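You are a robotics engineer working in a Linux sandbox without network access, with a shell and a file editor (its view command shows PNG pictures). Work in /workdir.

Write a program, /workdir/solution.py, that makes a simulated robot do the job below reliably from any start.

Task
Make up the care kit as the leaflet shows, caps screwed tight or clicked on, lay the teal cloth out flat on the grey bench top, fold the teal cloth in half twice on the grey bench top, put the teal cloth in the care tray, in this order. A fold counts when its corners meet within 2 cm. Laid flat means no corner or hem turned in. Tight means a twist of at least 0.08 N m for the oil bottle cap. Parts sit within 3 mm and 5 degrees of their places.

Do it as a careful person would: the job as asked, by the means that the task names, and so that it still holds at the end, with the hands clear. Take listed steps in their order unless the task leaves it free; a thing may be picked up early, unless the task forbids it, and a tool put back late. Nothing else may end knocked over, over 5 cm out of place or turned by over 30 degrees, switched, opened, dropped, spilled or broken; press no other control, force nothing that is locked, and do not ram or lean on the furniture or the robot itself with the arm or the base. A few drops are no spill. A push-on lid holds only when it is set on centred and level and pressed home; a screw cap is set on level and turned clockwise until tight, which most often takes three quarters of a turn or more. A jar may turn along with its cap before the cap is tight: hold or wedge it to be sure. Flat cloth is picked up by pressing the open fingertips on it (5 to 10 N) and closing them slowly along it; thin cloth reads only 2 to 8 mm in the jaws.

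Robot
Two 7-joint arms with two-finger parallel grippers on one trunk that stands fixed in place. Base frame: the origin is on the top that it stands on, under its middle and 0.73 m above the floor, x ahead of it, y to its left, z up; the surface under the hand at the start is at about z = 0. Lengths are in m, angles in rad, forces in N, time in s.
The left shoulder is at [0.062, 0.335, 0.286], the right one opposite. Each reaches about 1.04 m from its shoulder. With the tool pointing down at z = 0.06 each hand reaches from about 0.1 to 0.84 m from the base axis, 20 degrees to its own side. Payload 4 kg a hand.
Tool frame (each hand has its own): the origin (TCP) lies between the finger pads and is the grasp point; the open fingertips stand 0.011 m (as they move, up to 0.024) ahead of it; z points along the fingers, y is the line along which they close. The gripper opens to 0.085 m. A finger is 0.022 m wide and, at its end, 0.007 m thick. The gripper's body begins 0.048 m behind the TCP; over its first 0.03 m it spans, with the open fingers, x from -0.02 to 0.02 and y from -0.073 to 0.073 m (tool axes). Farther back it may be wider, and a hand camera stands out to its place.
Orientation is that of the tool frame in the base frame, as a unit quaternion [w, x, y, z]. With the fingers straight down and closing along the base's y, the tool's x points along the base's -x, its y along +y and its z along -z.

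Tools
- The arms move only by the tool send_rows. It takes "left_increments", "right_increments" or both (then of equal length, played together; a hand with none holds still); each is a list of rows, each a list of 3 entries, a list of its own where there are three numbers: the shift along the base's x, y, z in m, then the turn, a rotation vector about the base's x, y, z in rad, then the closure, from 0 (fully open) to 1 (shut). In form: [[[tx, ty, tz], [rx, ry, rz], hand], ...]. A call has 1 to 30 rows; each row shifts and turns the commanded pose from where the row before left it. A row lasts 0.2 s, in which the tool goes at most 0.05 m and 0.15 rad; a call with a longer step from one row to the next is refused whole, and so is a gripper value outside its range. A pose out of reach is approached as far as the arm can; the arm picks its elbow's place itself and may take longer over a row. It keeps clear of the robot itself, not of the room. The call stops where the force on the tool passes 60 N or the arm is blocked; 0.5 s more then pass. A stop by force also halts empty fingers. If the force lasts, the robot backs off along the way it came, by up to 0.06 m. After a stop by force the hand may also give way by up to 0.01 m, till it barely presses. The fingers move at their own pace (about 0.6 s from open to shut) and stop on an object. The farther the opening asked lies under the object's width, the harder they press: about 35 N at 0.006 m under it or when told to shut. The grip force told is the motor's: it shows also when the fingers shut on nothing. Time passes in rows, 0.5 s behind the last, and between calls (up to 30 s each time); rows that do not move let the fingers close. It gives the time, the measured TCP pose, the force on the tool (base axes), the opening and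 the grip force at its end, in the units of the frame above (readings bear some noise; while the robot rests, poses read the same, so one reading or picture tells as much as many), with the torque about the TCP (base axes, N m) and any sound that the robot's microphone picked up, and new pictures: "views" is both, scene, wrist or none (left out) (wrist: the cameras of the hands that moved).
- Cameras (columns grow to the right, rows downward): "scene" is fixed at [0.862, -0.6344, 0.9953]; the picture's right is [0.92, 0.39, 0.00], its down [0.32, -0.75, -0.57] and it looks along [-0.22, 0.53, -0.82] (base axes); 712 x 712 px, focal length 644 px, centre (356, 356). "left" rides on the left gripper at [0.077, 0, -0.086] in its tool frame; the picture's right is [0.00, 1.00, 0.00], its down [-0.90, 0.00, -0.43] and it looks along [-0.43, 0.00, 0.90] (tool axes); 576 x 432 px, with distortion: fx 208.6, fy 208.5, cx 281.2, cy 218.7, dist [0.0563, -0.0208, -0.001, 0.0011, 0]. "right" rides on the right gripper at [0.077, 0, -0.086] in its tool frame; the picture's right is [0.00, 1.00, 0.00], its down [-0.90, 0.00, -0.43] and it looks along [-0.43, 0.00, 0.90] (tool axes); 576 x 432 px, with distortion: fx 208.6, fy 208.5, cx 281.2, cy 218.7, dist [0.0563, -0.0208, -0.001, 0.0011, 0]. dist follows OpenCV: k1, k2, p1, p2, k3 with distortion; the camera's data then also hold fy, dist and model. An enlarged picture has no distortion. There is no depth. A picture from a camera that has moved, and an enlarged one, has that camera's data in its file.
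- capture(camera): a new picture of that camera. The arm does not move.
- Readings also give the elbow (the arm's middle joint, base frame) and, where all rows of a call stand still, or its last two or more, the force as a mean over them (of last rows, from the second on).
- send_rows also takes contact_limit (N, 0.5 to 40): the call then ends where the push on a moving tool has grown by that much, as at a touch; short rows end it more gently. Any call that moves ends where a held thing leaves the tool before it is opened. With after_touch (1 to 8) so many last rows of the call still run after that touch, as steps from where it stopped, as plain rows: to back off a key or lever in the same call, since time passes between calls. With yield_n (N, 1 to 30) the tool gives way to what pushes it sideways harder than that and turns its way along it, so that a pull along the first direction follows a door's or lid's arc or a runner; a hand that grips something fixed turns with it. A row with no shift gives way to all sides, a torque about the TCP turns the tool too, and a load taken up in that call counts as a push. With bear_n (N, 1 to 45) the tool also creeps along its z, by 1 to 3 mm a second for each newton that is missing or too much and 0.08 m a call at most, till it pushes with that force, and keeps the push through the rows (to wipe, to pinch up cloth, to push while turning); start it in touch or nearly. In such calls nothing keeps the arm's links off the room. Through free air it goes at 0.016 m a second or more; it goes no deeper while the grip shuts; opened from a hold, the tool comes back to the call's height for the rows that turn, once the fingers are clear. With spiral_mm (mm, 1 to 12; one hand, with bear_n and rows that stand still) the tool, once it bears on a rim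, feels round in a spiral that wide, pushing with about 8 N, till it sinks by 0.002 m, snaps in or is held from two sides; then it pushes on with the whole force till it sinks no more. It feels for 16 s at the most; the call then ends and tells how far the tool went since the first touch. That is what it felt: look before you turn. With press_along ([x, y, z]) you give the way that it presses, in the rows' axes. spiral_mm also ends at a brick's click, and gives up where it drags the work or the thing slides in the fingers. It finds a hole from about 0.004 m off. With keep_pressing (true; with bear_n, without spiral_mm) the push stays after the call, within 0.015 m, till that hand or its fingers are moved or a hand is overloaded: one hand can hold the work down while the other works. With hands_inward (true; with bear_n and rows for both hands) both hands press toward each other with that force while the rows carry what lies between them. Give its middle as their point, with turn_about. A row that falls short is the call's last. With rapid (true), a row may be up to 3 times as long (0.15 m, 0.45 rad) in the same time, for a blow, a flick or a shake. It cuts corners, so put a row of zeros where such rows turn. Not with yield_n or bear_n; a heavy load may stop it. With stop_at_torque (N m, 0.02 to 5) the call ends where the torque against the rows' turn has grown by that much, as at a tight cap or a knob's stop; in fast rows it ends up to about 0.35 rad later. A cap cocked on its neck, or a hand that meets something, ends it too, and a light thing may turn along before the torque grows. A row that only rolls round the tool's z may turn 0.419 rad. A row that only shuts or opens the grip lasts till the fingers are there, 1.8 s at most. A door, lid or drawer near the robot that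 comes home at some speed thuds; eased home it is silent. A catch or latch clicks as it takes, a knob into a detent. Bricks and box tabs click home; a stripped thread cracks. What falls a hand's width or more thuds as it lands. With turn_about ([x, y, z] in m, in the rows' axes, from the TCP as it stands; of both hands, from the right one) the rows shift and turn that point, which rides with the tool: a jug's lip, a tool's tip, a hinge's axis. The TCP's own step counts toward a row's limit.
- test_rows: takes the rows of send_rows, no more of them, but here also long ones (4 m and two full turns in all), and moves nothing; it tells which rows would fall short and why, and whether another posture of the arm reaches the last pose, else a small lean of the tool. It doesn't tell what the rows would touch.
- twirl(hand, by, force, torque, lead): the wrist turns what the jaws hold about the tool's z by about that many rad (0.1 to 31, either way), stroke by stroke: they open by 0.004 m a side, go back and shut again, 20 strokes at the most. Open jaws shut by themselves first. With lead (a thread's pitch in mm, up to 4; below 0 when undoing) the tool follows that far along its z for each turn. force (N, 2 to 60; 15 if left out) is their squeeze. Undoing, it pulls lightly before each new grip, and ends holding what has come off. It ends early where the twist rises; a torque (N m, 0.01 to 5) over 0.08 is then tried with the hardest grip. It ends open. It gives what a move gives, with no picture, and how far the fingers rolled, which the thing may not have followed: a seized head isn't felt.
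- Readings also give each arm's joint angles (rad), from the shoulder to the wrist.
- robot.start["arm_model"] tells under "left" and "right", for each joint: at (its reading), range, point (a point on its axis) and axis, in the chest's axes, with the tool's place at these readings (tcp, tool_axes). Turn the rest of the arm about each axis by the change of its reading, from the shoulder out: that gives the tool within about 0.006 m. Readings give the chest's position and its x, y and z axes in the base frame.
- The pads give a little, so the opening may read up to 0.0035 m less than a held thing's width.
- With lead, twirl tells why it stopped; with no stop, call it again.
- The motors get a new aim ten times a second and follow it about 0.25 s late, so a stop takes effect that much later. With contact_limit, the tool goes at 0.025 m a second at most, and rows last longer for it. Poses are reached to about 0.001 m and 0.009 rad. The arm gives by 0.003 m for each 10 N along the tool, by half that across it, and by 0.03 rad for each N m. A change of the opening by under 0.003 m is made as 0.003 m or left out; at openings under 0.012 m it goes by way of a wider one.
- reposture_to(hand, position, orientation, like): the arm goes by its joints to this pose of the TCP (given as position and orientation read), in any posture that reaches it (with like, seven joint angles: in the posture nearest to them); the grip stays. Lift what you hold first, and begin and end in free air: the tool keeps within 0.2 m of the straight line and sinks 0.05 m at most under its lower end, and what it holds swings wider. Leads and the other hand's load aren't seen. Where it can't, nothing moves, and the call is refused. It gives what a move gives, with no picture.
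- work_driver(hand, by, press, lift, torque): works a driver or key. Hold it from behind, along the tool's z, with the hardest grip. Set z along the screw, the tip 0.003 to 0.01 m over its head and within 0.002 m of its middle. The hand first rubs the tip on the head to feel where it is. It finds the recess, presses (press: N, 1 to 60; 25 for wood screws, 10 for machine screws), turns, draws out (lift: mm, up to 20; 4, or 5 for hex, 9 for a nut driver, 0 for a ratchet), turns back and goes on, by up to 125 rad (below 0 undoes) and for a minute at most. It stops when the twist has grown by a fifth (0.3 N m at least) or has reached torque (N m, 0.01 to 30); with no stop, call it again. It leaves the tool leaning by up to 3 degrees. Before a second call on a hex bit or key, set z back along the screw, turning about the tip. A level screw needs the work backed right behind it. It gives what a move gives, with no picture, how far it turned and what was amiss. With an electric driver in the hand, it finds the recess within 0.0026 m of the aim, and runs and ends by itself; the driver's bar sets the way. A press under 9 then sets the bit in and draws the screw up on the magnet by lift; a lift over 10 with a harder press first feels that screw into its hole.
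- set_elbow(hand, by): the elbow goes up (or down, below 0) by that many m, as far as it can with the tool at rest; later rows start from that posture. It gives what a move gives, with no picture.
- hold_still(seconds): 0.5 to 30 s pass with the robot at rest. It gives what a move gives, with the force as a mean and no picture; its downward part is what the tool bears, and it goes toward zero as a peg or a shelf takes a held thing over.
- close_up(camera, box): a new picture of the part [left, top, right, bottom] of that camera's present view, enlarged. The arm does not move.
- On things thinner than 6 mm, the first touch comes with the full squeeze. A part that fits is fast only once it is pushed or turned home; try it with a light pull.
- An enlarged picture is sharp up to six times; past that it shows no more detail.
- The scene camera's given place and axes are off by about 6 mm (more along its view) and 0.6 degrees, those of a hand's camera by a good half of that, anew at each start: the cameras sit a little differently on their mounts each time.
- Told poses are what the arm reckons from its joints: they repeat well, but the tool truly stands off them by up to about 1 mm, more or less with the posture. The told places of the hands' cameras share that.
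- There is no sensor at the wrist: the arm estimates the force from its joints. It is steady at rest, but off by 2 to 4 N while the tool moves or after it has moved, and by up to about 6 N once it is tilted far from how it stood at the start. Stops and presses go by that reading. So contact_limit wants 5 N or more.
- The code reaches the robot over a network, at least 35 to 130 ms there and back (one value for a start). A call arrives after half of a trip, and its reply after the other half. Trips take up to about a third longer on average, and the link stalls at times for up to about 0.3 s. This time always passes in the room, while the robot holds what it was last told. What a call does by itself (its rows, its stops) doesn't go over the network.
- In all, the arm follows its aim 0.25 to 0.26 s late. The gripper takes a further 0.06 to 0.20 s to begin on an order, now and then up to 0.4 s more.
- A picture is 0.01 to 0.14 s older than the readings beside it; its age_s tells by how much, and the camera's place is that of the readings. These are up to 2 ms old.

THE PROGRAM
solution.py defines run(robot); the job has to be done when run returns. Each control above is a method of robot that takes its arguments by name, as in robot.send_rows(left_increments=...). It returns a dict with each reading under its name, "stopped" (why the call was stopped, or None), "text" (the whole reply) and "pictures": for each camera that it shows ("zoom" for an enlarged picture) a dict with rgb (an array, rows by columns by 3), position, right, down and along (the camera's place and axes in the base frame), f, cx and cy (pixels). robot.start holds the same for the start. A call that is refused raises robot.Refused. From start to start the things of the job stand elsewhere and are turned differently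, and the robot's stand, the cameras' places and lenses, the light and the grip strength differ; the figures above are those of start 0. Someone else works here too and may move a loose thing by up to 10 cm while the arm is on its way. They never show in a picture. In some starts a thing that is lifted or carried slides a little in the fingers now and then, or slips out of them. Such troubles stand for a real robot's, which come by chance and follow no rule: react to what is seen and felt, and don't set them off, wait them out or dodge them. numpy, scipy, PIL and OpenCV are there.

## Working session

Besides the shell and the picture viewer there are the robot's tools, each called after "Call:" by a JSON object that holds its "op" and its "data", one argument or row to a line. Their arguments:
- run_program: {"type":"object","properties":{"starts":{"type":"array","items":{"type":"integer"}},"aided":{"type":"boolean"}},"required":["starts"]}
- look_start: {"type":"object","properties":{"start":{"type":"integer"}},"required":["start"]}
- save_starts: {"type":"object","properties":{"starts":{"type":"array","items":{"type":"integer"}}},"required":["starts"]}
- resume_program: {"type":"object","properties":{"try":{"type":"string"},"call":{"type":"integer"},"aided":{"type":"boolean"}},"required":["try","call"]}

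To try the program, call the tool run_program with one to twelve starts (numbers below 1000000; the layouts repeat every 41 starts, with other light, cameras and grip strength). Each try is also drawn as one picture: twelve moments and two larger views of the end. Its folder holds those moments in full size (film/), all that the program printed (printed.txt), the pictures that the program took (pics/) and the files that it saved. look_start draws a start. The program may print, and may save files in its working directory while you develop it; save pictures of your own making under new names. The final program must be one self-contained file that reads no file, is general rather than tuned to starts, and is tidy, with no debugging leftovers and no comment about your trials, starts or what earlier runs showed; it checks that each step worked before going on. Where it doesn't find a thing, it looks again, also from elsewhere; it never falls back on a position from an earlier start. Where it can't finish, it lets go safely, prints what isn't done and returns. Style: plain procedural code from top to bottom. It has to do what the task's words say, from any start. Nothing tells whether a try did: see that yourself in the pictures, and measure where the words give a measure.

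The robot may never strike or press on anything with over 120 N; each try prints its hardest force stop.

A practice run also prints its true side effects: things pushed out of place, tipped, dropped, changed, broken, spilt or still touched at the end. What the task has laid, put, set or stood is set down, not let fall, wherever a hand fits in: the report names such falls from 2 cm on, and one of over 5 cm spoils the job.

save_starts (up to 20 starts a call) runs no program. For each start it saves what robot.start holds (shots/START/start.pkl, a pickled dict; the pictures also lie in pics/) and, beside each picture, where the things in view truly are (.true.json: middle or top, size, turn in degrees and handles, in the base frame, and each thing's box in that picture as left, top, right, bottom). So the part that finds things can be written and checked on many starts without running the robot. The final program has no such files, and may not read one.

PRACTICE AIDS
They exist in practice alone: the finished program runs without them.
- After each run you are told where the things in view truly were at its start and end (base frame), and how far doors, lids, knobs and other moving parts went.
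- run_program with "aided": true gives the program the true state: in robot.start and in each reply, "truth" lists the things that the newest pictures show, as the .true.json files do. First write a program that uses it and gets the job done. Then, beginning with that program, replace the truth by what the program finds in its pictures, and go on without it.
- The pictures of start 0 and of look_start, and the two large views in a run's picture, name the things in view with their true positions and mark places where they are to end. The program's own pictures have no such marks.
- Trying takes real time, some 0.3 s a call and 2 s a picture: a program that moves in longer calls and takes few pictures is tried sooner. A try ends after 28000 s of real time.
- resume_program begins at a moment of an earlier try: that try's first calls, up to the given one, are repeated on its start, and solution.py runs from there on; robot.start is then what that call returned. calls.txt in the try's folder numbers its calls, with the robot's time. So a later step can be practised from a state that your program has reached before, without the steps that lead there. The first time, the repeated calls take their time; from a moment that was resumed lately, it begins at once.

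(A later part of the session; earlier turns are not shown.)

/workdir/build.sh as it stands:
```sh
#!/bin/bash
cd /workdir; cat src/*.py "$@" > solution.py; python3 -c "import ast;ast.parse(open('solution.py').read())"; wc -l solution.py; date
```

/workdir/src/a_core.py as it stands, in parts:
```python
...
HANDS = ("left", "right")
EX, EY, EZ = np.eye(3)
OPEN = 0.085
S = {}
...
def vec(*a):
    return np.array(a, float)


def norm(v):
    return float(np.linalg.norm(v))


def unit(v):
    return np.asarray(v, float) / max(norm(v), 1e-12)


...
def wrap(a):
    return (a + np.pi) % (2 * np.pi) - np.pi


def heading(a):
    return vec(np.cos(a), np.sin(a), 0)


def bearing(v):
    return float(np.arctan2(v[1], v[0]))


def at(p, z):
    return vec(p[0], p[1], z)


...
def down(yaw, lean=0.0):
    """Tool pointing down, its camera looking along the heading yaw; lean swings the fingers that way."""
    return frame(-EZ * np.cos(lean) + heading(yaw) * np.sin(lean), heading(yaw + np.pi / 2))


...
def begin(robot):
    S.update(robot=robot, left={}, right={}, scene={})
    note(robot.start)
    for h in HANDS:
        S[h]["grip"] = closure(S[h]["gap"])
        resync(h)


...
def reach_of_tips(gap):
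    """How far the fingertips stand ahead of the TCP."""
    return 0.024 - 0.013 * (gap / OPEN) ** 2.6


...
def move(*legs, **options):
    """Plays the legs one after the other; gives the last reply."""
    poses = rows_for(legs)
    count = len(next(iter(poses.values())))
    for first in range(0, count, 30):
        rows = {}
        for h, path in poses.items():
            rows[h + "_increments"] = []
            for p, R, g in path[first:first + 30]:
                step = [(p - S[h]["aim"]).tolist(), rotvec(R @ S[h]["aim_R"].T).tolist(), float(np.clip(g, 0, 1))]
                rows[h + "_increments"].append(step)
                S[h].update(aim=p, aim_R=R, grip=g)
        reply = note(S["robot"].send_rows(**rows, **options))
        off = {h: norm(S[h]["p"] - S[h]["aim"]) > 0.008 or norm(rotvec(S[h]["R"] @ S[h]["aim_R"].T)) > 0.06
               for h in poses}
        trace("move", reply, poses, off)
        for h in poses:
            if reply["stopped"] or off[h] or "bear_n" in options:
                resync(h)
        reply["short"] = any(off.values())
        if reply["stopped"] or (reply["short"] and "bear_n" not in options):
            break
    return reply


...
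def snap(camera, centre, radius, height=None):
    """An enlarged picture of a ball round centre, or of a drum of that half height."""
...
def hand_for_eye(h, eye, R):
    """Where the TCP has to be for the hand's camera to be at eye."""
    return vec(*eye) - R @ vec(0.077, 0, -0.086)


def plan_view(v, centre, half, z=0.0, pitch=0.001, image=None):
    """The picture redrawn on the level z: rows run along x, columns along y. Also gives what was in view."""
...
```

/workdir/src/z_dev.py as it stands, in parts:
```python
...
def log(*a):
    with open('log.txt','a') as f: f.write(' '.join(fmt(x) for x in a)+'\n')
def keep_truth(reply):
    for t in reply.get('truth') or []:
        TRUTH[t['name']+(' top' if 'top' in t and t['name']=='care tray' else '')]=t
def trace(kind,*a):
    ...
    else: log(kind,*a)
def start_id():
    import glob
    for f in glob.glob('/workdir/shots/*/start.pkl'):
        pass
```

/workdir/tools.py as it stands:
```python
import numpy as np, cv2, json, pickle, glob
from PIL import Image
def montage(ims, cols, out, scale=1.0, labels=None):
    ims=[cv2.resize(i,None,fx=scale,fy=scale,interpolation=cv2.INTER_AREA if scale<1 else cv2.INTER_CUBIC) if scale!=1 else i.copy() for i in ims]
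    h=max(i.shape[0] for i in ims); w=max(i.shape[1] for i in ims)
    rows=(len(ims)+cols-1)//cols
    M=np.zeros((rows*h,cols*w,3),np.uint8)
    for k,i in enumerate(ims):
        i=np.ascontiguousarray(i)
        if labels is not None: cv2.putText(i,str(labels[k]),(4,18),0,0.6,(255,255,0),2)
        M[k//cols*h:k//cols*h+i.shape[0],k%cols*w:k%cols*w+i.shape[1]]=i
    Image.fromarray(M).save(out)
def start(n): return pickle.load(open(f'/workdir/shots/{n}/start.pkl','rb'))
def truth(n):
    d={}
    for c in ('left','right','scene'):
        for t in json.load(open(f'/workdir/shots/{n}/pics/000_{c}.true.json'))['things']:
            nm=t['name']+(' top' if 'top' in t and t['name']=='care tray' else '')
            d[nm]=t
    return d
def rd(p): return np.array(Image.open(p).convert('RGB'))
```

```bash
cd /workdir; cut -c1-330 runs/006_start0/log.txt;  python3 -c "
from tools import *
ims=[]
for s in (0,2,7,9,11,14):
    ims+=[rd(f) for f in sorted(glob.glob(f'runs/006_start{s}/d*png'))]
montage(ims,3,'tmp/m.png',0.7)"
```

```text
  mv t=1.2 w=1 (l 3 [0.5003, 0.3497, 0.3605] e [0.3, -0.3, 0.5] gap 0.0853 F [1.4, 0.6, -0.1] q7 -2.803 ) (r 3 [0.45, -0.0504, 0.34] e [0.0, -0.4, 0.0] gap 0.0853 F [-3.5, 1.6, -0.6] q7 2.524 )
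  mv t=2.2 w=2 (r 2 [0.527, -0.0006, 0.3346] e [0.0, -0.6, 0.6] gap 0.0853 F [-3.4, 0.2, -0.6] q7 2.527 )
  snap 1 right
TRUTH ((0.54 -0.124 0.001) (0.534 -0.014 0.001) (0.412 0.083 0.011) (0.575 -0.045 0.001)) 0.24 0.058
  mv t=5.0 w=7 (r 10 [0.5353, -0.1127, 0.0283] e [0.4, 0.4, 0.1] gap 0.0403 F [-1.7, 0.3, 0.5] q7 1.789 )
  mv t=6.2 w=12 (r 3 [0.5356, -0.113, 0.0238] e [0.7, 0.1, -4.4] gap 0.0407 F [-4.2, -0.5, 6.8] q7 1.791 )
  mv t=8.8 w=22 (r 5 [0.5356, -0.1126, 0.0256] e [0.0, 0.4, 1.8] gap 0.0014 F [-4.2, -0.6, 7.9] q7 1.787 )
  snap 2 right
  mv t=12.4 w=41 (r 15 [0.499, 0.0301, 0.3849] e [-1.0, 0.1, -5.1] gap 0.0014 F [-1.4, -1.0, -1.3] q7 0.988 )
  snap 3 scene
  mv t=16.1 w=65 (r 15 [0.4992, -0.3602, 0.0261] e [-0.8, -0.2, -3.9] gap 0.0014 F [-1.3, 1.8, 3.2] q7 1.934 )
  mv t=18.9 w=77 (l 11 [0.4997, -0.0776, 0.314] e [-0.3, -0.6, -0.0] gap 0.0853 F [0.6, -0.3, -0.2] q7 -2.182 )
  snap 4 left
TRUTH ((0.522 -0.366 0.001) (0.487 -0.231 0.003) (0.501 -0.06 0.001) (0.517 -0.184 0.001)) 0.28 0.044
E [0.5895, -0.1535, 0.0] [0.9167, 0.3997, 0.0] 0.2259
  mv t=21.8 w=93 (l 10 [0.5779, -0.1585, 0.0283] e [-0.6, -0.2, 0.1] gap 0.0407 F [1.2, 0.2, -0.6] q7 -1.114 )
  mv t=23.0 w=99 (l 3 [0.5785, -0.1592, 0.0235] e [-0.0, -0.9, -4.7] gap 0.0407 F [0.2, -0.3, 4.8] q7 -1.112 )
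  mv t=30.1 w=149 (l 5 [0.5791, -0.1597, 0.0258] e [0.6, -0.5, 2.3] gap 0.0065 F [-0.2, -0.1, 7.1] q7 -1.112 )
  snap 5 left
  mv t=31.6 w=164 (l 19 [0.5678, -0.1069, 0.1288] e [-92.2, -105.5, -211.2] gap 0.0 F [0.9, 1.0, 0.3] q7 -1.047 OFF) (r 19 [0.5161, -0.3074, 0.1333] e [-143.9, -88.8, -206.7] gap 0.0014 F [-1.7, -0.6, -1.3] q7 1.742 OFF) stopped in row 3 (left hand): the held thing left the tool; the commanded pose is now the measured one
  snap 6 scene
  mv t=35.3 w=192 (l 14 [0.3991, -0.0014, 0.0293] e [-0.9, -0.0, -0.7] gap 0.0 F [0.6, 0.2, -1.1] q7 -1.028 ) (r 14 [0.3993, -0.2183, 0.0299] e [-0.7, 0.3, -0.1] gap 0.0014 F [-1.0, 0.7, 0.1] q7 1.576 )
  mv t=39.8 w=203 (l 14 [0.4998, 0.2995, 0.3588] e [-0.2, -0.5, -1.2] gap 0.05 F [0.1, 0.5, -0.5] q7 -0.384 ) (r 14 [0.3901, -0.2385, 0.1195] e [0.1, 0.1, -0.5] gap 0.0504 F [-2.0, 3.0, -1.4] q7 1.525 )
  mv t=42.5 w=206 (r 11 [0.5275, -0.1099, 0.3339] e [0.5, 0.1, -0.1] gap 0.0853 F [-2.0, 0.7, -0.1] q7 2.712 )
  snap 7 right
TRUTH ((0.448 -0.235 0.001) (0.469 -0.178 0.001) (0.569 -0.121 0.001) (0.585 -0.209 0.02)) 0.25 0.045
```

View /workdir/tmp/m.png

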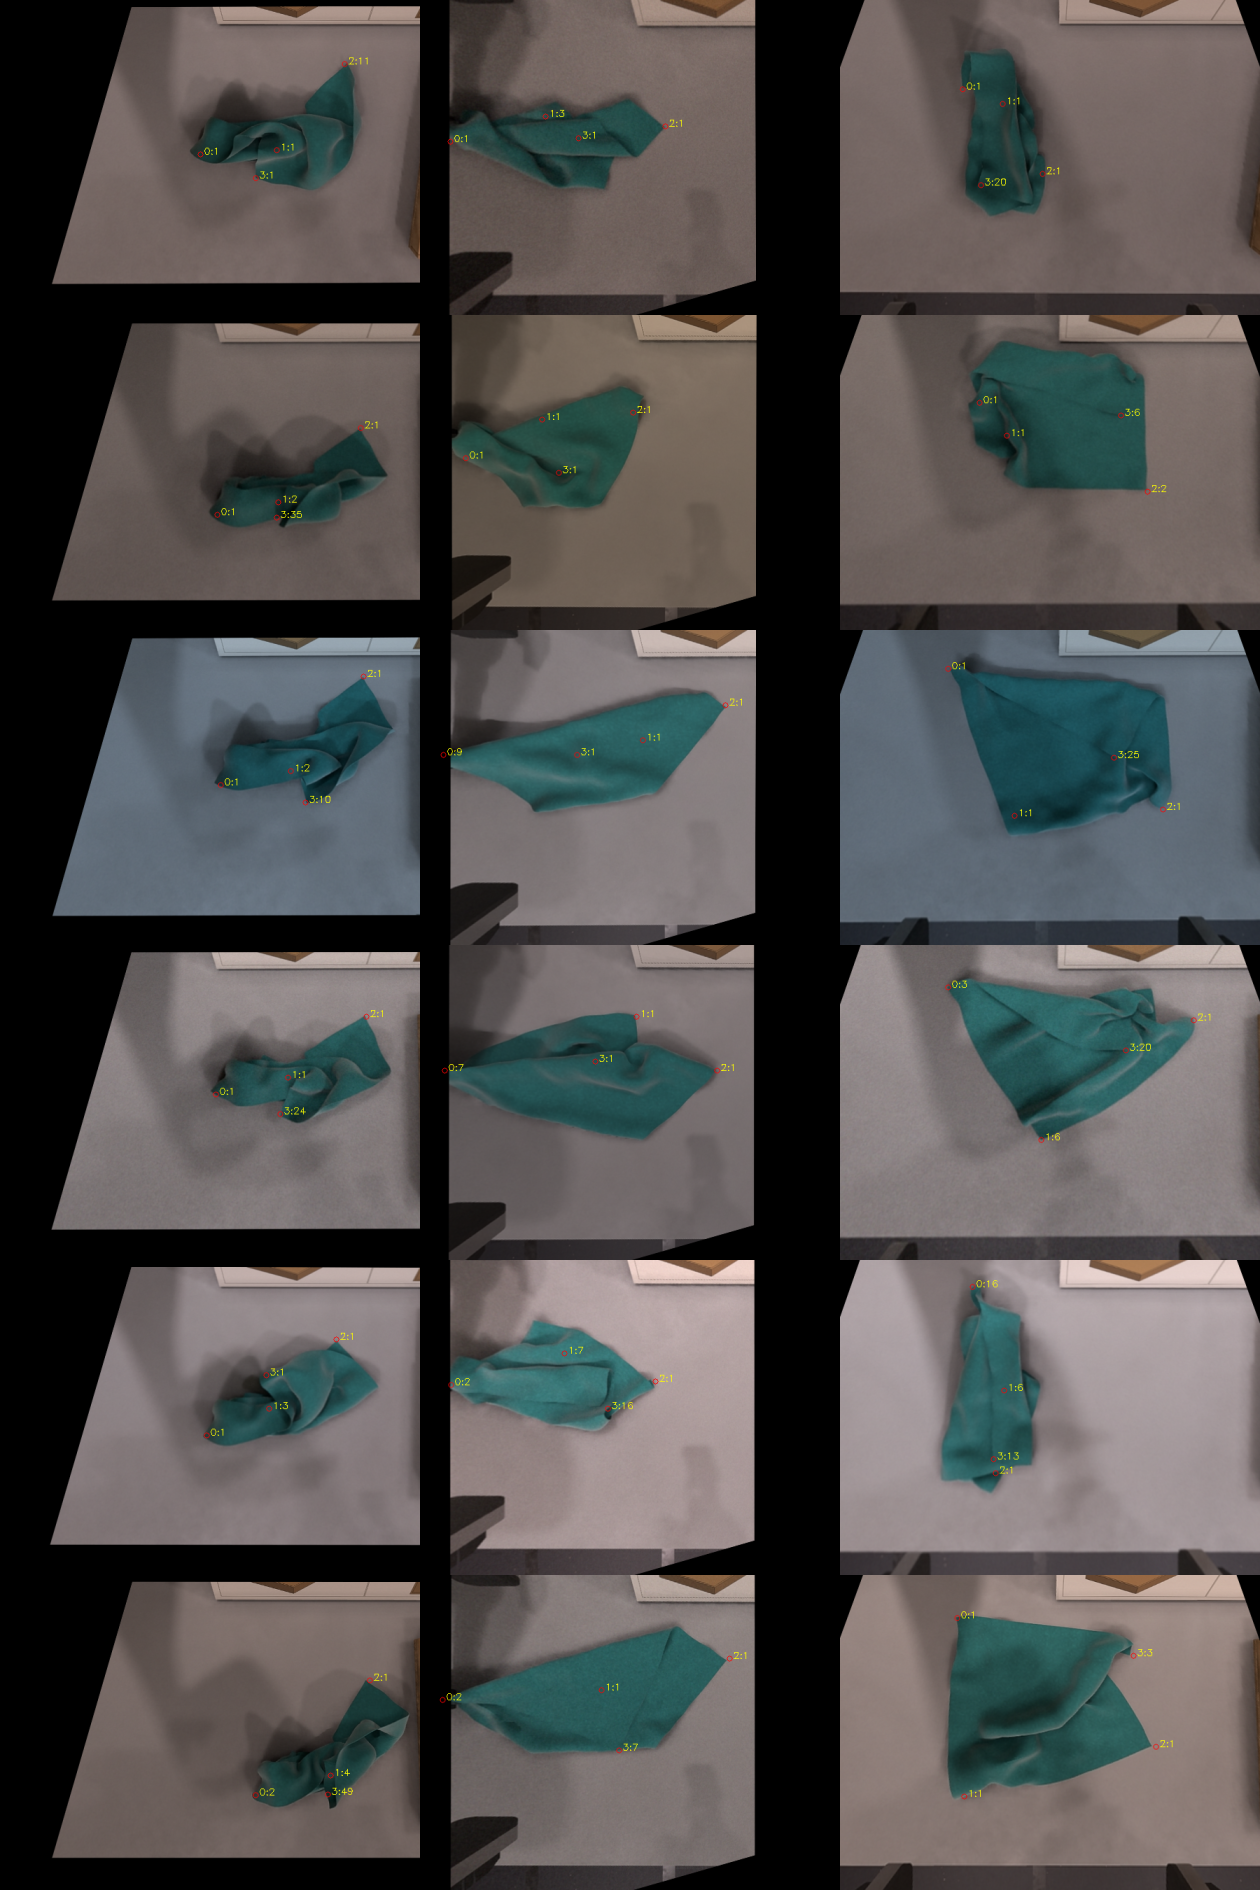

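```bash
cd /workdir; grep -h "left the tool\|stopped" runs/006*/log.txt | cut -c1-30,230-400; python3 -c "
from tools import *
ims=[]
for s in (2,7,9,14):
    ims+=[cv2.resize(rd(f'runs/006_start{s}/v00{k}.png'),(435,435) if k in (3,6) else (480,362),interpolation=cv2.INTER_AREA) for k in (2,3,5,6)]
montage(ims,4,'tmp/m.png',0.85)"
```

```text
  mv t=31.6 w=164 (l 19 [0.567in row 3 (left hand): the held thing left the tool; the commanded pose is now the measured one
```

View /workdir/tmp/m.png

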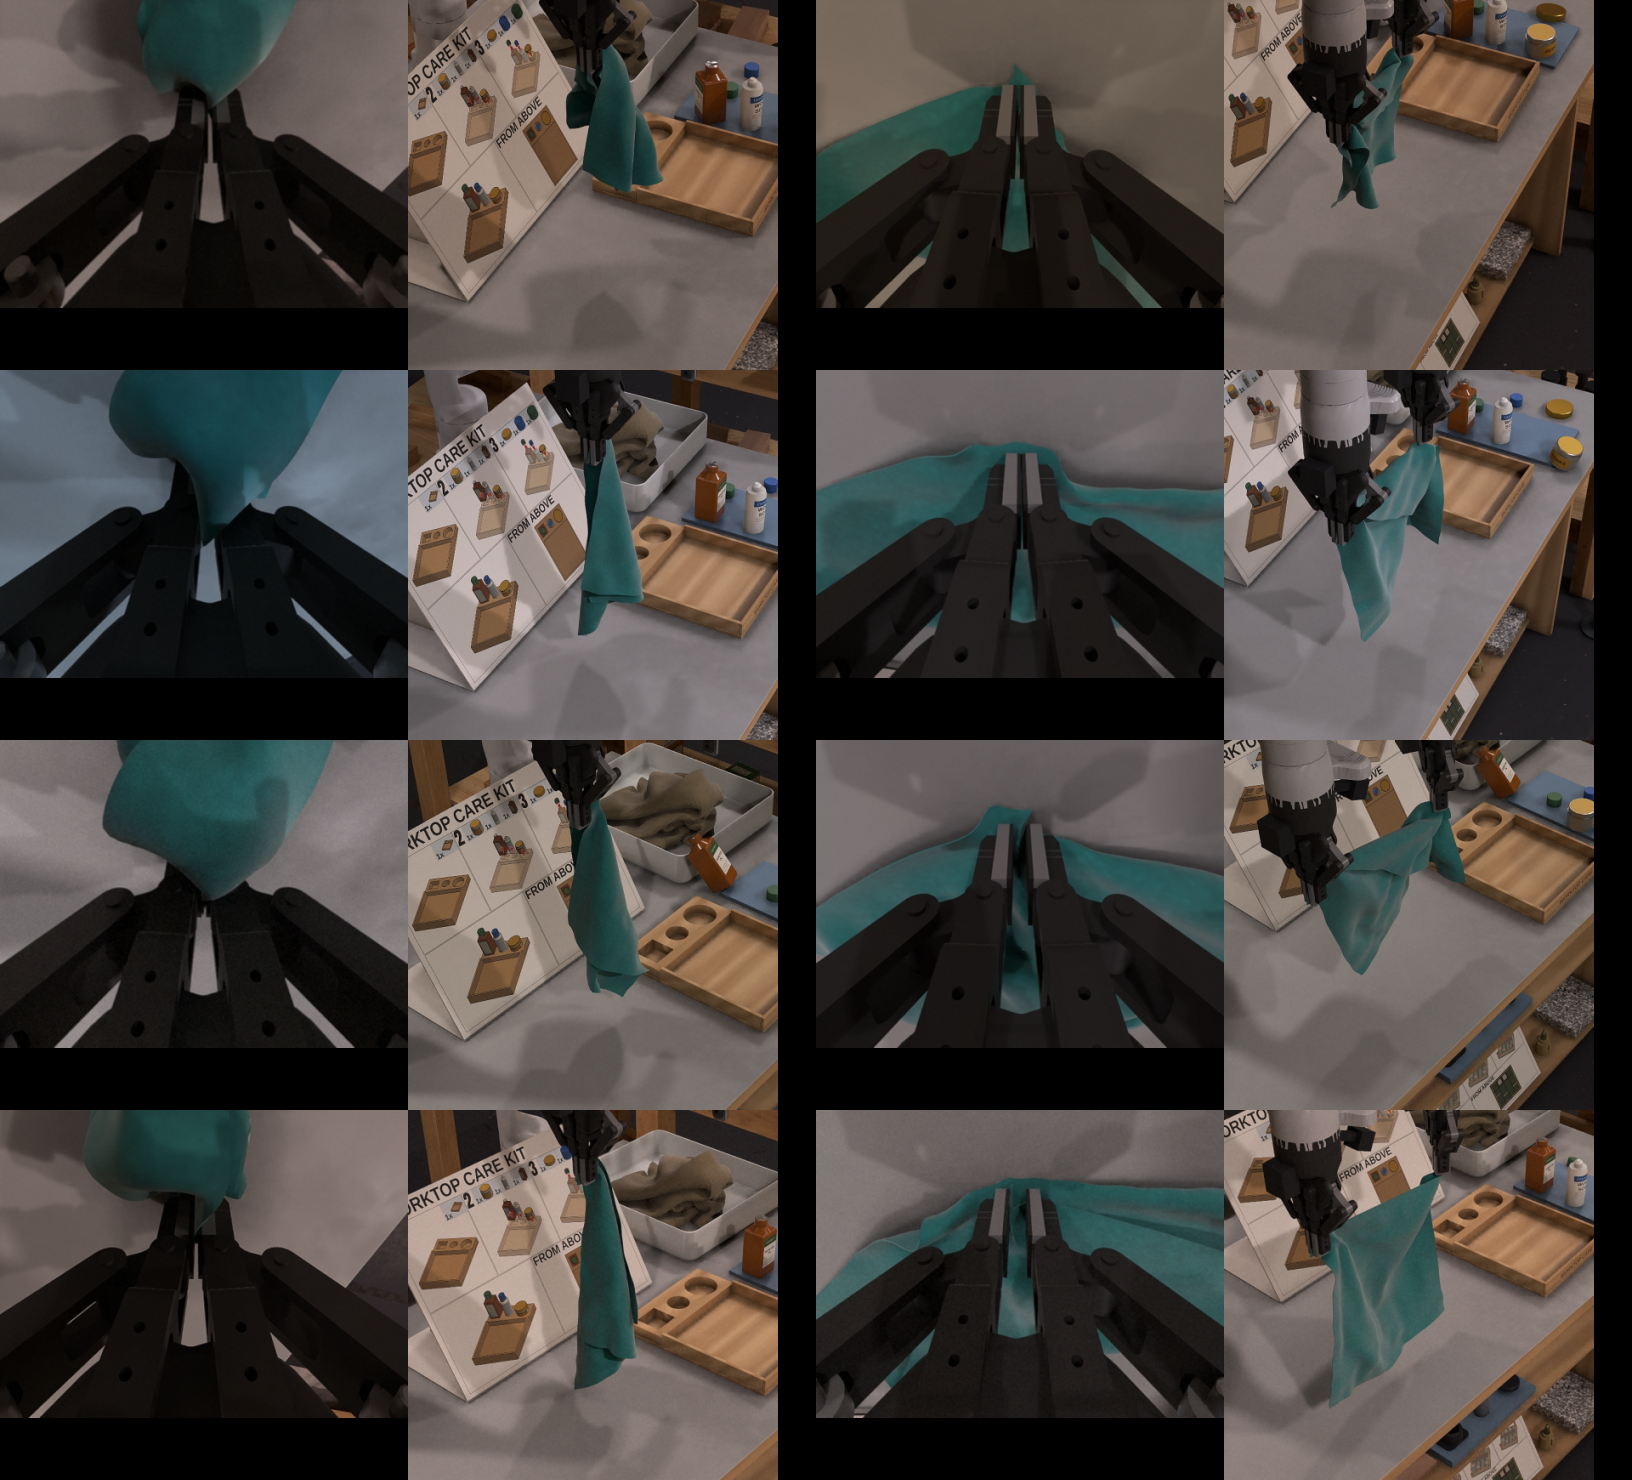

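```bash
cd /workdir; python3 - <<'EOF'
from tools import *
d={tuple(start(n)['left_position']):n for n in range(30)}
s=open('src/z_dev.py').read()
s=s[:s.index('def start_id')]+'IDS=%r\ndef start_id(): return IDS.get(tuple(S["robot"].start["left_position"]),-1)\n'%d
open('src/z_dev.py','w').write(s)
s=open('src/a_core.py').read()
s=s.replace('''            if reply["stopped"] or off[h] or "bear_n" in options:
''','''            if reply["stopped"] or off[h] or "bear_n" in options or norm(S[h]["p"] - S[h]["aim"]) > 0.0025:
''')
open('src/a_core.py','w').write(s)
EOF
cat > exp/cl.py <<'EOF'
SIDE=0.30
WORK=vec(0.545,-0.11,0)
def balanced(v):
    c=cv2.GaussianBlur(v['rgb'],(0,0),0.8).astype(np.float32)+2
    flat,seen=plan_view(v,WORK,0.3,pitch=0.005,image=c)
    px=flat[seen]; px=px[px[:,1]>np.percentile(px[:,1],30)]
    ratio=px[:,0]/px[:,1]
    px=px[ratio>np.percentile(ratio,40)]
    return c/np.median(px,0)
def teal(v):
    c=balanced(v)
    r,g,b=c[...,0],c[...,1],c[...,2]
    return ((g-r)/(g+r)>0.12)&(abs(g-b)/(g+b)<0.13)&(g>0.1)
def outline(v,centre=WORK,half=0.40):
    m,seen=plan_view(v,centre,half,0.003,image=teal(v).astype(np.uint8)*255)
    m=cv2.morphologyEx((m>127).astype(np.uint8),cv2.MORPH_CLOSE,np.ones((5,5),np.uint8))
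    cs,_=cv2.findContours(m,cv2.RETR_EXTERNAL,cv2.CHAIN_APPROX_NONE)
    c=max(cs,key=cv2.contourArea)
    P=(c[:,0,::-1]+0.5)*0.001-half+centre[:2]
    if np.sum(P[:,0]*np.roll(P[:,1],-1)-P[:,1]*np.roll(P[:,0],-1))<0: P=P[::-1]
    P=ndimage.gaussian_filter1d(P,1.2,axis=0,mode='wrap')
    s=np.r_[0,np.cumsum(np.linalg.norm(np.diff(np.vstack([P,P[:1]]),axis=0),axis=1))]
    t=np.arange(0,s[-1],0.001)
    P=np.column_stack([np.interp(t,s[:-1],P[:,0]),np.interp(t,s[:-1],P[:,1]),0*t])
    S['dbg']=(v,centre,half)
    return P,cv2.contourArea(c)*1e-6/SIDE**2
def show(P,marks=(),text=''):
    v,centre,half=S['dbg']
    img,_=plan_view(v,centre,half,0.003); img=np.clip(img*(130/max(np.median(img[img>0]),1)),0,255).astype(np.uint8)
    def px(k): q=((vec(*k[:2])-centre[:2]+half)*1000).astype(int); return int(q[1]),int(q[0])
    t=TRUTH.get('teal cloth')
    if t:
        for i,k in enumerate(t['own_corners']):
            cv2.circle(img,px(k),4,(255,0,0),1); cv2.putText(img,'%d:%d'%(i,k[2]*1000),(px(k)[0]+5,px(k)[1]),0,0.6,(255,255,0),2)
        log('TRUTH',t['own_corners'],t['lies_open'],t['top_z']); text+=' open %.2f top %d'%(t['lies_open'],t['top_z']*1000)
    for m in marks: cv2.circle(img,px(m),7,(255,255,255),2)
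    img=np.ascontiguousarray(img[180:610,150:650]); cv2.putText(img,text,(3,425),0,0.6,(255,255,255),2)
    trace('img','plan',img)
def look(c=WORK,r=0.26):
    R=down(-np.pi/2)
    move({'right':(hand_for_eye('right',at(c+vec(-0.02,0.08,0),0.45),R),R,OPEN),'left':([0.5,0.3,0.34],None,OPEN)})
    return outline(snap('right',c,r,0.0))
def turning(P,k):
    a,b=P-np.roll(P,k,0),np.roll(P,-k,0)-P
    return np.arctan2(np.cross(a,b)[:,2],(a*b).sum(1))
def vertices(P):
    t=turning(P,10)+turning(P,22)
    return np.flatnonzero((t==ndimage.maximum_filter1d(t,31,mode='wrap'))&(t>1.1))
def hems(P,far=None):
    n=len(P); out=[]; V=vertices(P)
    for i in V:
        for j in V:
            run=P[(i+np.arange((j-i)%n+1))%n]
            d=norm(P[j]-P[i])
            if d<0.12 or len(run)>420: continue
            u=unit(P[j]-P[i]); w=np.cross(EZ,u)
            dev=(run-P[i])@w
            a1=bearing(vec(*(np.array([u,w])@(P[(i-35)%n]-P[i])))); a2=bearing(vec(*(np.array([-u,w])@(P[(j+35)%n]-P[j]))))
            pen=[min(abs(a-np.pi/2),0.8) for a in (a1,a2)]
            score=min(d,SIDE)-4*max(0,d-SIDE-0.01)-2.0*max(0,-dev.min())-1.0*dev.max()-0.07*min(pen)-0.04*max(pen)
            if far is not None: score+=0.4*(max(P[i]@far,P[j]@far)-(P@far).max())+0.1*(min(P[i]@far,P[j]@far)-(P@far).max())
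            out.append((score,P[i],P[j],u,w))
    return sorted(out,key=lambda e:-e[0])
def within_reach(h,p,yaw,limit=0.685):
    sh=vec(0.062,0.335 if h=='left' else -0.335,0.286)
    best=None
    for lean in sorted(np.radians(np.arange(-35,36,2.5)),key=abs):
        R=down(yaw,lean); d=norm(p-0.31*R[:,2]-sh)
        if d<limit: return R
        if best is None or d<best[0]: best=(d,R)
    return best[1]
def stand(p,R,gap,h=0.0):
    z=R[:,2]; low=0.011*abs(R[2,0])
    return at(p,h+low)-reach_of_tips(gap)*z
def pinch(grips,gap=0.04,force=7):
    move({h:(stand(p,R,gap,0.10),R,gap) for h,(p,R) in grips.items()},{h:(stand(p,R,gap,0.004),) for h,(p,R) in grips.items()})
    move({**{h:() for h in grips},'rows':2},{**{h:(None,None,0.0) for h in grips},'rows':5,'ease':True},bear_n=force)
def pair(x,z,span,yaw,y=WORK[1],gap=None):
    d={}
    for h,s in (('left',1),('right',-1)):
        p=vec(x,y+s*span/2,z); d[h]=(p,within_reach(h,p,yaw[h]),gap)
    return d
def lift_and_lay(a,b,style,gap):
    if (a-b)@vec(-0.25,1,0)<0: a,b=b,a
    turn=wrap(bearing(a-b)-np.pi/2); span=norm(a-b)
    yaw=dict(zip(HANDS,style))
    pinch({h:(p,within_reach(h,at(p,0.02),yaw[h]+turn)) for h,p in zip(HANDS,(a,b))},gap)
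    log('gaps',S['left']['gap'],S['right']['gap'],'span',span)
    snap('left',S['left']['p'],0.04)
    mid=(a+b)/2
    legs=[{h:(S[h]['p']+vec(0,0,0.05),) for h in HANDS}]
    for t in (0.33,0.67,1.0):
        c=mid+t*(vec(0.56,WORK[1],0)-mid); u=heading(np.pi/2+turn*(1-t))
        legs.append({h:(at(c+s*u*span/2,0.07+0.27*t),within_reach(h,at(c+s*u*span/2,0.07+0.27*t),yaw[h]+turn*(1-t))) for h,s in zip(HANDS,(1,-1))})
    r=move(*legs)
    if r['stopped']: return False
    r=move({h:(S[h]['p']+s*EY*(0.44-span)/2,) for h,s in zip(HANDS,(1,-1))},contact_limit=5)
    tips={h:S[h]['p']+0.015*S[h]['R'][:,2] for h in HANDS}
    span=norm(tips['left']-tips['right']); log('STRETCH',span,S['left']['force'],S['right']['force'])
    snap('scene',vec(0.56,-0.11,0.2),0.25)
    span-=0.015
    r=move(pair(0.70,0.33,span,yaw),dict(pair(0.66,0.25,span,yaw),speed=0.2),dict(pair(0.47,0.07,span,yaw),speed=0.2),dict(pair(0.395,0.028,span,yaw),speed=0.15))
    if r['stopped']: return False
    move({'left':(None,None,gap),'right':(None,None,gap),'rows':3,'ease':True},{h:(S[h]['p']+vec(0,0,0.1),) for h in HANDS})
    return True
EOF
cat > exp/c2.py <<'EOF'
def run(robot):
    begin(robot); keep_truth(robot.start); sid=start_id()
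    style={0:(-90,-90),2:(-180,-180),7:(-135,-45),9:(-45,-135),11:(-90,-90),14:(-180,-180)}[sid]
    gap={11:0.028,14:0.028}.get(sid,0.04)
    style=np.radians(style)
    move({'left':([0.5,0.35,0.36],),'right':([0.45,-0.05,0.34],)})
    far=None
    for it in range(5):
        P,A=look(c=vec(0.53,0,0) if it==0 else WORK)
        H=hems(P,far)
        if it==0 or not H:
            V=vertices(P); i,j=max(((i,j) for i in V for j in V),key=lambda e:norm(P[e[0]]-P[e[1]]))
            g=[]
            for k in (P[i],P[j]):
                g.append(k+0.018*unit(P[np.linalg.norm(P-k,axis=1)<0.04].mean(0)-k))
        else:
            sc,a,b,u,w=H[0]; g=[a+0.016*(u+w),b+0.016*(w-u)]; log('HEM',sc,norm(a-b))
        show(P,g,'%d A%.2f'%(sid,A))
        if it==4: break
        if not lift_and_lay(g[0],g[1],style,gap):
            move({h:(at(S[h]['p'],0.1),) for h in HANDS}); move({h:(None,None,0.06) for h in HANDS})
        far=EX
EOF
./build.sh exp/cl.py exp/c2.py
```

```text
410 solution.py
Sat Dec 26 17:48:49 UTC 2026
```

Call:
{"op": "run_program", "data": {
  "starts": [0,2,7,9,11,14],
  "aided": true
}}

```text
start 0: the program crashed; ended at 100 s after 36 calls; force stops 0; side effects: none; picture: runs/007_start0/film.png
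truly, at the start (base frame, m): care tray middle [0.551, 0.288, 0.015], turned 82.0 degrees; beeswax tin middle [0.685, 0.477, 0.028], turned -174.0 degrees; wood soap bottle middle [0.551, 0.453, 0.054], turned 161.0 degrees; worktop oil bottle middle [0.49, 0.464, 0.061], turned 92.0 degrees; oil bottle cap middle [0.442, 0.526, 0.015], turned -42.0 degrees; soap bottle cap middle [0.55, 0.516, 0.018], turned 160.0 degrees; beeswax tin lid middle [0.62, 0.582, 0.012], turned 62.0 degrees; teal cloth middle [0.516, -0.014, 0.019], its own corners [[0.54, -0.124, 0.001], [0.534, -0.014, 0.001], [0.412, 0.083, 0.011], [0.575, -0.045, 0.001]], 24% lying open; grey bench top top [0.34, 0.113, 0.0], turned 90.0 degrees; care tray top [0.586, 0.284, 0.006], turned 82.0 degrees; worktop care leaflet middle [0.26, 0.112, 0.133], turned 90.0 degrees; care goods board middle [0.573, 0.503, 0.004], turned 92.0 degrees; beige shorts middle [0.217, 0.555, 0.037], its own corners (two of the hem, then the upper outer ends) [[0.226, 0.606, 0.005], [0.107, 0.599, 0.005], [0.094, 0.49, 0.009], [0.244, 0.465, 0.007]], the middle of its top edge [0.139, 0.536, 0.005], 19% lying open; laser bracket middle [0.76, 0.723, 0.311], slid to -0.0 (shut 0.0, open 0.16); clothes tub middle [0.205, 0.561, 0.03], turned -180.0 degrees
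truly, at the end (base frame, m): care tray middle [0.551, 0.288, 0.015], turned 82.0 degrees; beeswax tin middle [0.685, 0.477, 0.028], turned -174.0 degrees; wood soap bottle middle [0.551, 0.453, 0.054], turned 161.0 degrees; worktop oil bottle middle [0.49, 0.464, 0.061], turned 92.0 degrees; oil bottle cap middle [0.442, 0.526, 0.015], turned -42.0 degrees; soap bottle cap middle [0.55, 0.516, 0.018], turned 160.0 degrees; beeswax tin lid middle [0.62, 0.582, 0.012], turned 62.0 degrees; teal cloth middle [0.448, -0.077, 0.012], its own corners [[0.362, -0.169, 0.021], [0.362, -0.016, 0.03], [0.595, -0.065, 0.001], [0.395, -0.002, 0.026]], 21% lying open; grey bench top top [0.34, 0.113, 0.0], turned 90.0 degrees; care tray top [0.586, 0.284, 0.006], turned 82.0 degrees; worktop care leaflet middle [0.26, 0.112, 0.133], turned 90.0 degrees
truly, parts that move: laser bracket slides from 0 (shut) to 160 (open) mm: -0 at the start, -0 to -0 on the way, -0 at the end
Traceback (most recent call last):
  File "solution.py", line 408, in run
    if not lift_and_lay(g[0],g[1],style,gap):
           ~~~~~~~~~~~~^^^^^^^^^^^^^^^^^^^^^
  File "solution.py", line 370, in lift_and_lay
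    pinch({h:(p,within_reach(h,at(p,0.02),yaw[h]+turn)) for h,p in zip(HANDS,(a,b))},gap)
    ~~~~~^^^^^^^^^^^^^^^^^^^^^^^^^^^^^^^^^^^^^^^^^^^^^^^^^^^^^^^^^^^^^^^^^^^^^^^^^^^^^^^^
  File "solution.py", line 359, in pinch
    move({h:(stand(p,R,gap,0.10),R,gap) for h,(p,R) in grips.items()},{h:(stand(p,R,gap,0.004),) for h,(p,R) in grips.items()})
    ~~~~^^^^^^^^^^^^^^^^^^^^^^^^^^^^^^^^^^^^^^^^^^^^^^^^^^^^^^^^^^^^^^^^^^^^^^^^^^^^^^^^^^^^^^^^^^^^^^^^^^^^^^^^^^^^^^^^^^^^^^^
  File "solution.py", line 155, in move
    reply = note(S["robot"].send_rows(**rows, **options))
                 ~~~~~~~~~~~~~~~~~~~~^^^^^^^^^^^^^^^^^^^
Refused: row 1 steps farther than a row can; nothing moved

start 2: the program ran to its end; ended at 103 s after 41 calls; force stops 0; side effects: none; picture: runs/007_start2/film.png
truly, at the start (base frame, m): care tray middle [0.533, 0.308, 0.015], turned 91.0 degrees; beeswax tin middle [0.644, 0.468, 0.028], turned 90.0 degrees; wood soap bottle middle [0.56, 0.464, 0.054], turned 90.0 degrees; worktop oil bottle middle [0.492, 0.455, 0.061], turned 135.0 degrees; oil bottle cap middle [0.495, 0.531, 0.017], turned 126.0 degrees; soap bottle cap middle [0.502, 0.611, 0.01], turned 169.0 degrees; beeswax tin lid middle [0.623, 0.58, 0.012], turned 44.0 degrees; teal cloth middle [0.571, 0.004, 0.021], its own corners [[0.606, -0.1, 0.001], [0.588, -0.012, 0.002], [0.482, 0.105, 0.001], [0.61, -0.014, 0.035]], 19% lying open; grey bench top top [0.34, 0.112, 0.0], turned 90.0 degrees; care tray top [0.568, 0.308, 0.006], turned 91.0 degrees; worktop care leaflet middle [0.26, 0.112, 0.133], turned 90.0 degrees; care goods board middle [0.56, 0.5, 0.004], turned 90.0 degrees; beige shorts middle [0.217, 0.555, 0.037], its own corners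 (two of the hem, then the upper outer ends) [[0.227, 0.606, 0.005], [0.107, 0.599, 0.005], [0.095, 0.49, 0.009], [0.244, 0.465, 0.007]], the middle of its top edge [0.14, 0.536, 0.005], 19% lying open; laser bracket middle [0.76, 0.723, 0.311], slid to -0.0 (shut 0.0, open 0.16); clothes tub middle [0.205, 0.561, 0.03], turned 180.0 degrees
truly, at the end (base frame, m): care tray middle [0.533, 0.308, 0.015], turned 91.0 degrees; beeswax tin middle [0.644, 0.468, 0.028], turned 90.0 degrees; wood soap bottle middle [0.56, 0.464, 0.054], turned 90.0 degrees; worktop oil bottle middle [0.492, 0.455, 0.061], turned 135.0 degrees; oil bottle cap middle [0.495, 0.531, 0.017], turned 126.0 degrees; soap bottle cap middle [0.502, 0.611, 0.01], turned 169.0 degrees; beeswax tin lid middle [0.623, 0.58, 0.012], turned 44.0 degrees; teal cloth middle [0.45, -0.129, 0.009], its own corners [[0.4, -0.21, 0.027], [0.525, -0.183, 0.006], [0.564, -0.13, 0.018], [0.42, -0.016, 0.01]], 42% lying open; grey bench top top [0.34, 0.112, 0.0], turned 90.0 degrees; care tray top [0.568, 0.308, 0.006], turned 91.0 degrees; worktop care leaflet middle [0.26, 0.112, 0.133], turned 90.0 degrees; care goods board middle [0.56, 0.5, 0.004], turned 90.0 degrees
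truly, parts that move: laser bracket slides from 0 (shut) to 160 (open) mm: -0 at the start, -0 to -0 on the way, -0 at the end

start 7: the program ran to its end; ended at 115 s after 43 calls; force stops 0; side effects: none; picture: runs/007_start7/film.png
truly, at the start (base frame, m): care tray middle [0.522, 0.293, 0.015], turned 90.0 degrees; beeswax tin middle [0.696, 0.457, 0.026], turned -31.0 degrees; wood soap bottle middle [0.56, 0.464, 0.054], turned 90.0 degrees; worktop oil bottle middle [0.476, 0.464, 0.061], turned 90.0 degrees; oil bottle cap middle [0.476, 0.538, 0.017], turned 90.0 degrees; soap bottle cap middle [0.536, 0.602, 0.01], turned 90.0 degrees; beeswax tin lid middle [0.624, 0.617, 0.007], turned 33.0 degrees; teal cloth middle [0.499, 0.015, 0.018], its own corners [[0.541, -0.095, 0.001], [0.521, 0.005, 0.002], [0.387, 0.109, 0.001], [0.567, 0.026, 0.01]], 23% lying open; grey bench top top [0.34, 0.113, 0.0], turned 90.0 degrees; care tray top [0.557, 0.293, 0.006], turned 90.0 degrees; worktop care leaflet middle [0.26, 0.112, 0.133], turned 90.0 degrees; care goods board middle [0.56, 0.5, 0.004], turned 90.0 degrees; laser bracket middle [0.76, 0.723, 0.311], slid to -0.0 (shut 0.0, open 0.16); beige shorts middle [0.217, 0.555, 0.037], its own corners (two of the hem, then the upper outer ends) [[0.226, 0.606, 0.005], [0.107, 0.599, 0.005], [0.094, 0.49, 0.009], [0.244, 0.465, 0.007]], the middle of its top edge [0.139, 0.536, 0.005], 19% lying open; clothes tub middle [0.205, 0.561, 0.03], turned -180.0 degrees; blue quick clamp release tab middle [0.507, 0.941, 0.163], slid to -0.0 (shut 0.0, open 0.004)
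truly, at the end (base frame, m): care tray middle [0.522, 0.293, 0.015], turned 90.0 degrees; beeswax tin middle [0.696, 0.457, 0.026], turned -31.0 degrees; wood soap bottle middle [0.56, 0.464, 0.054], turned 90.0 degrees; worktop oil bottle middle [0.476, 0.464, 0.061], turned 90.0 degrees; oil bottle cap middle [0.476, 0.538, 0.017], turned 90.0 degrees; soap bottle cap middle [0.536, 0.602, 0.01], turned 90.0 degrees; beeswax tin lid middle [0.624, 0.617, 0.007], turned 33.0 degrees; teal cloth middle [0.416, -0.122, 0.008], its own corners [[0.496, -0.283, 0.016], [0.516, -0.189, 0.001], [0.393, 0.05, 0.01], [0.463, -0.12, 0.004]], 36% lying open; grey bench top top [0.34, 0.113, 0.0], turned 90.0 degrees; care tray top [0.557, 0.293, 0.006], turned 90.0 degrees; worktop care leaflet middle [0.259, 0.113, 0.133], turned 90.0 degrees; care goods board middle [0.56, 0.5, 0.004], turned 90.0 degrees
truly, parts that move: laser bracket slides from 0 (shut) to 160 (open) mm: -0 at the start, -0 to -0 on the way, -0 at the end; blue quick clamp release tab slides from 0 (shut) to 4 (open) mm: -0 at the start, -0 to -0 on the way, -0 at the end

start 9: the program crashed; ended at 111 s after 45 calls; force stops 0; side effects: care cloth on the floor; picture: runs/007_start9/film.png
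truly, at the start (base frame, m): care tray middle [0.555, 0.289, 0.015], turned 91.0 degrees; beeswax tin middle [0.591, 0.459, 0.028], turned 144.0 degrees; wood soap bottle middle [0.654, 0.535, 0.054], turned -179.0 degrees; worktop oil bottle middle [0.4, 0.446, 0.055], turned 111.0 degrees; oil bottle cap middle [0.515, 0.481, 0.017], turned -146.0 degrees; soap bottle cap middle [0.56, 0.538, 0.018], turned 90.0 degrees; beeswax tin lid middle [0.575, 0.616, 0.007], turned -131.0 degrees; teal cloth middle [0.511, 0.011, 0.019], its own corners [[0.533, -0.102, 0.001], [0.51, 0.001, 0.001], [0.423, 0.113, 0.001], [0.561, -0.009, 0.024]], 21% lying open; grey bench top top [0.34, 0.113, 0.0], turned 90.0 degrees; care tray top [0.59, 0.29, 0.006], turned 91.0 degrees; worktop care leaflet middle [0.26, 0.112, 0.133], turned 90.0 degrees; beige shorts middle [0.217, 0.555, 0.037], its own corners (two of the hem, then the upper outer ends) [[0.226, 0.606, 0.005], [0.106, 0.599, 0.005], [0.093, 0.49, 0.009], [0.243, 0.465, 0.007]], the middle of its top edge [0.138, 0.537, 0.005], 19% lying open; care goods board middle [0.56, 0.5, 0.004], turned 90.0 degrees; clothes tub middle [0.204, 0.561, 0.03], turned 180.0 degrees; laser bracket middle [0.76, 0.723, 0.311], slid to -0.0 (shut 0.0, open 0.16)
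truly, at the end (base frame, m): care tray middle [0.555, 0.289, 0.015], turned 91.0 degrees; beeswax tin middle [0.591, 0.459, 0.028], turned 144.0 degrees; wood soap bottle middle [0.654, 0.535, 0.054], turned -179.0 degrees; worktop oil bottle middle [0.4, 0.446, 0.055], turned 111.0 degrees; oil bottle cap middle [0.515, 0.481, 0.017], turned -146.0 degrees; soap bottle cap middle [0.56, 0.538, 0.018], turned 90.0 degrees; beeswax tin lid middle [0.575, 0.616, 0.007], turned -131.0 degrees; teal cloth middle [0.79, -0.342, -0.714], its own corners [[0.93, -0.412, -0.725], [0.724, -0.445, -0.708], [0.716, -0.266, -0.725], [0.807, -0.25, -0.727]], 43% lying open; grey bench top top [0.34, 0.113, 0.0], turned 90.0 degrees; care tray top [0.59, 0.29, 0.006], turned 91.0 degrees; care goods board middle [0.56, 0.5, 0.004], turned 90.0 degrees; worktop care leaflet middle [0.26, 0.111, 0.133], turned 90.0 degrees
truly, parts that move: laser bracket slides from 0 (shut) to 160 (open) mm: -0 at the start, -0 to -0 on the way, -0 at the end
Traceback (most recent call last):
  File "solution.py", line 397, in run
    P,A=look(c=vec(0.53,0,0) if it==0 else WORK)
        ~~~~^^^^^^^^^^^^^^^^^^^^^^^^^^^^^^^^^^^^
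  File "solution.py", line 325, in look
    return outline(snap('right',c,r,0.0))
  File "solution.py", line 301, in outline
    c=max(cs,key=cv2.contourArea)
ValueError: max() iterable argument is empty

start 11: the program ran to its end; ended at 133 s after 44 calls; force stops 0; side effects: none; picture: runs/007_start11/film.png
truly, at the start (base frame, m): care tray middle [0.52, 0.302, 0.015], turned 89.0 degrees; beeswax tin middle [0.644, 0.468, 0.028], turned 90.0 degrees; wood soap bottle middle [0.527, 0.443, 0.054], turned 24.0 degrees; worktop oil bottle middle [0.466, 0.451, 0.061], turned -93.0 degrees; oil bottle cap middle [0.454, 0.559, 0.017], turned 8.0 degrees; soap bottle cap middle [0.549, 0.511, 0.018], turned 104.0 degrees; beeswax tin lid middle [0.527, 0.619, 0.007], turned -61.0 degrees; teal cloth middle [0.523, -0.009, 0.018], its own corners [[0.571, -0.115, 0.001], [0.532, -0.025, 0.003], [0.434, 0.071, 0.001], [0.485, -0.03, 0.001]], 22% lying open; grey bench top top [0.34, 0.112, 0.0], turned 90.0 degrees; care tray top [0.555, 0.301, 0.006], turned 89.0 degrees; worktop care leaflet middle [0.26, 0.112, 0.133], turned 90.0 degrees; care goods board middle [0.56, 0.5, 0.004], turned 90.0 degrees; beige shorts middle [0.217, 0.555, 0.037], its own corners (two of the hem, then the upper outer ends) [[0.227, 0.606, 0.005], [0.107, 0.599, 0.005], [0.095, 0.49, 0.009], [0.244, 0.465, 0.007]], the middle of its top edge [0.14, 0.536, 0.005], 19% lying open; laser bracket middle [0.76, 0.723, 0.311], slid to -0.0 (shut 0.0, open 0.16); clothes tub middle [0.205, 0.561, 0.03], turned 180.0 degrees; blue quick clamp middle [0.495, 0.934, 0.163], turned 90.0 degrees
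truly, at the end (base frame, m): care tray middle [0.52, 0.302, 0.015], turned 89.0 degrees; beeswax tin middle [0.644, 0.468, 0.028], turned 90.0 degrees; wood soap bottle middle [0.527, 0.443, 0.054], turned 24.0 degrees; worktop oil bottle middle [0.466, 0.451, 0.061], turned -93.0 degrees; oil bottle cap middle [0.454, 0.559, 0.017], turned 8.0 degrees; soap bottle cap middle [0.549, 0.511, 0.018], turned 104.0 degrees; beeswax tin lid middle [0.527, 0.619, 0.007], turned -61.0 degrees; teal cloth middle [0.547, -0.307, 0.009], its own corners [[0.363, -0.315, 0.001], [0.629, -0.257, 0.018], [0.534, -0.198, 0.001], [0.593, -0.405, 0.031]], 37% lying open; grey bench top top [0.34, 0.112, 0.0], turned 90.0 degrees; care tray top [0.555, 0.301, 0.006], turned 89.0 degrees; worktop care leaflet middle [0.26, 0.112, 0.133], turned 90.0 degrees; care goods board middle [0.56, 0.5, 0.004], turned 90.0 degrees
truly, parts that move: laser bracket slides from 0 (shut) to 160 (open) mm: -0 at the start, -0 to -0 on the way, -0 at the end; spares carton front bottom flap turns from 90 (shut) to 0 (open) degrees: 0 at the start, 0 to 0 on the way, 0 at the end

start 14: the program ran to its end; ended at 113 s after 43 calls; force stops 0; side effects: none; picture: runs/007_start14/film.png
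truly, at the start (base frame, m): care tray middle [0.543, 0.292, 0.015], turned 92.0 degrees; beeswax tin middle [0.683, 0.454, 0.028], turned -80.0 degrees; wood soap bottle middle [0.56, 0.464, 0.054], turned 90.0 degrees; worktop oil bottle middle [0.476, 0.464, 0.061], turned 90.0 degrees; oil bottle cap middle [0.483, 0.576, 0.013], turned 5.0 degrees; soap bottle cap middle [0.612, 0.542, 0.018], turned -115.0 degrees; beeswax tin lid middle [0.62, 0.62, 0.007], turned -136.0 degrees; teal cloth middle [0.583, 0.059, 0.02], its own corners [[0.635, -0.045, 0.002], [0.607, 0.063, 0.004], [0.471, 0.118, 0.001], [0.634, 0.059, 0.049]], 19% lying open; grey bench top top [0.34, 0.113, 0.0], turned 90.0 degrees; care tray top [0.578, 0.293, 0.006], turned 92.0 degrees; worktop care leaflet middle [0.26, 0.112, 0.133], turned 90.0 degrees; care goods board middle [0.56, 0.5, 0.004], turned 90.0 degrees; beige shorts middle [0.217, 0.555, 0.037], its own corners (two of the hem, then the upper outer ends) [[0.226, 0.606, 0.005], [0.107, 0.599, 0.005], [0.094, 0.49, 0.009], [0.244, 0.465, 0.007]], the middle of its top edge [0.139, 0.536, 0.005], 19% lying open; clothes tub middle [0.205, 0.561, 0.03], turned -180.0 degrees; laser bracket middle [0.76, 0.723, 0.311], slid to -0.0 (shut 0.0, open 0.16)
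truly, at the end (base frame, m): care tray middle [0.543, 0.292, 0.015], turned 92.0 degrees; beeswax tin middle [0.683, 0.454, 0.028], turned -80.0 degrees; wood soap bottle middle [0.56, 0.464, 0.054], turned 90.0 degrees; worktop oil bottle middle [0.476, 0.464, 0.061], turned 90.0 degrees; oil bottle cap middle [0.483, 0.576, 0.013], turned 5.0 degrees; soap bottle cap middle [0.612, 0.542, 0.018], turned -115.0 degrees; beeswax tin lid middle [0.62, 0.62, 0.007], turned -136.0 degrees; teal cloth middle [0.555, 0.091, 0.011], its own corners [[0.48, 0.069, 0.016], [0.644, 0.136, 0.013], [0.406, 0.108, 0.022], [0.648, 0.182, 0.001]], 31% lying open; grey bench top top [0.34, 0.113, 0.0], turned 90.0 degrees; care tray top [0.578, 0.293, 0.006], turned 92.0 degrees; worktop care leaflet middle [0.26, 0.112, 0.133], turned 90.0 degrees; care goods board middle [0.56, 0.5, 0.004], turned 90.0 degrees
truly, parts that move: laser bracket slides from 0 (shut) to 160 (open) mm: -0 at the start, -0 to -0 on the way, -0 at the end
```

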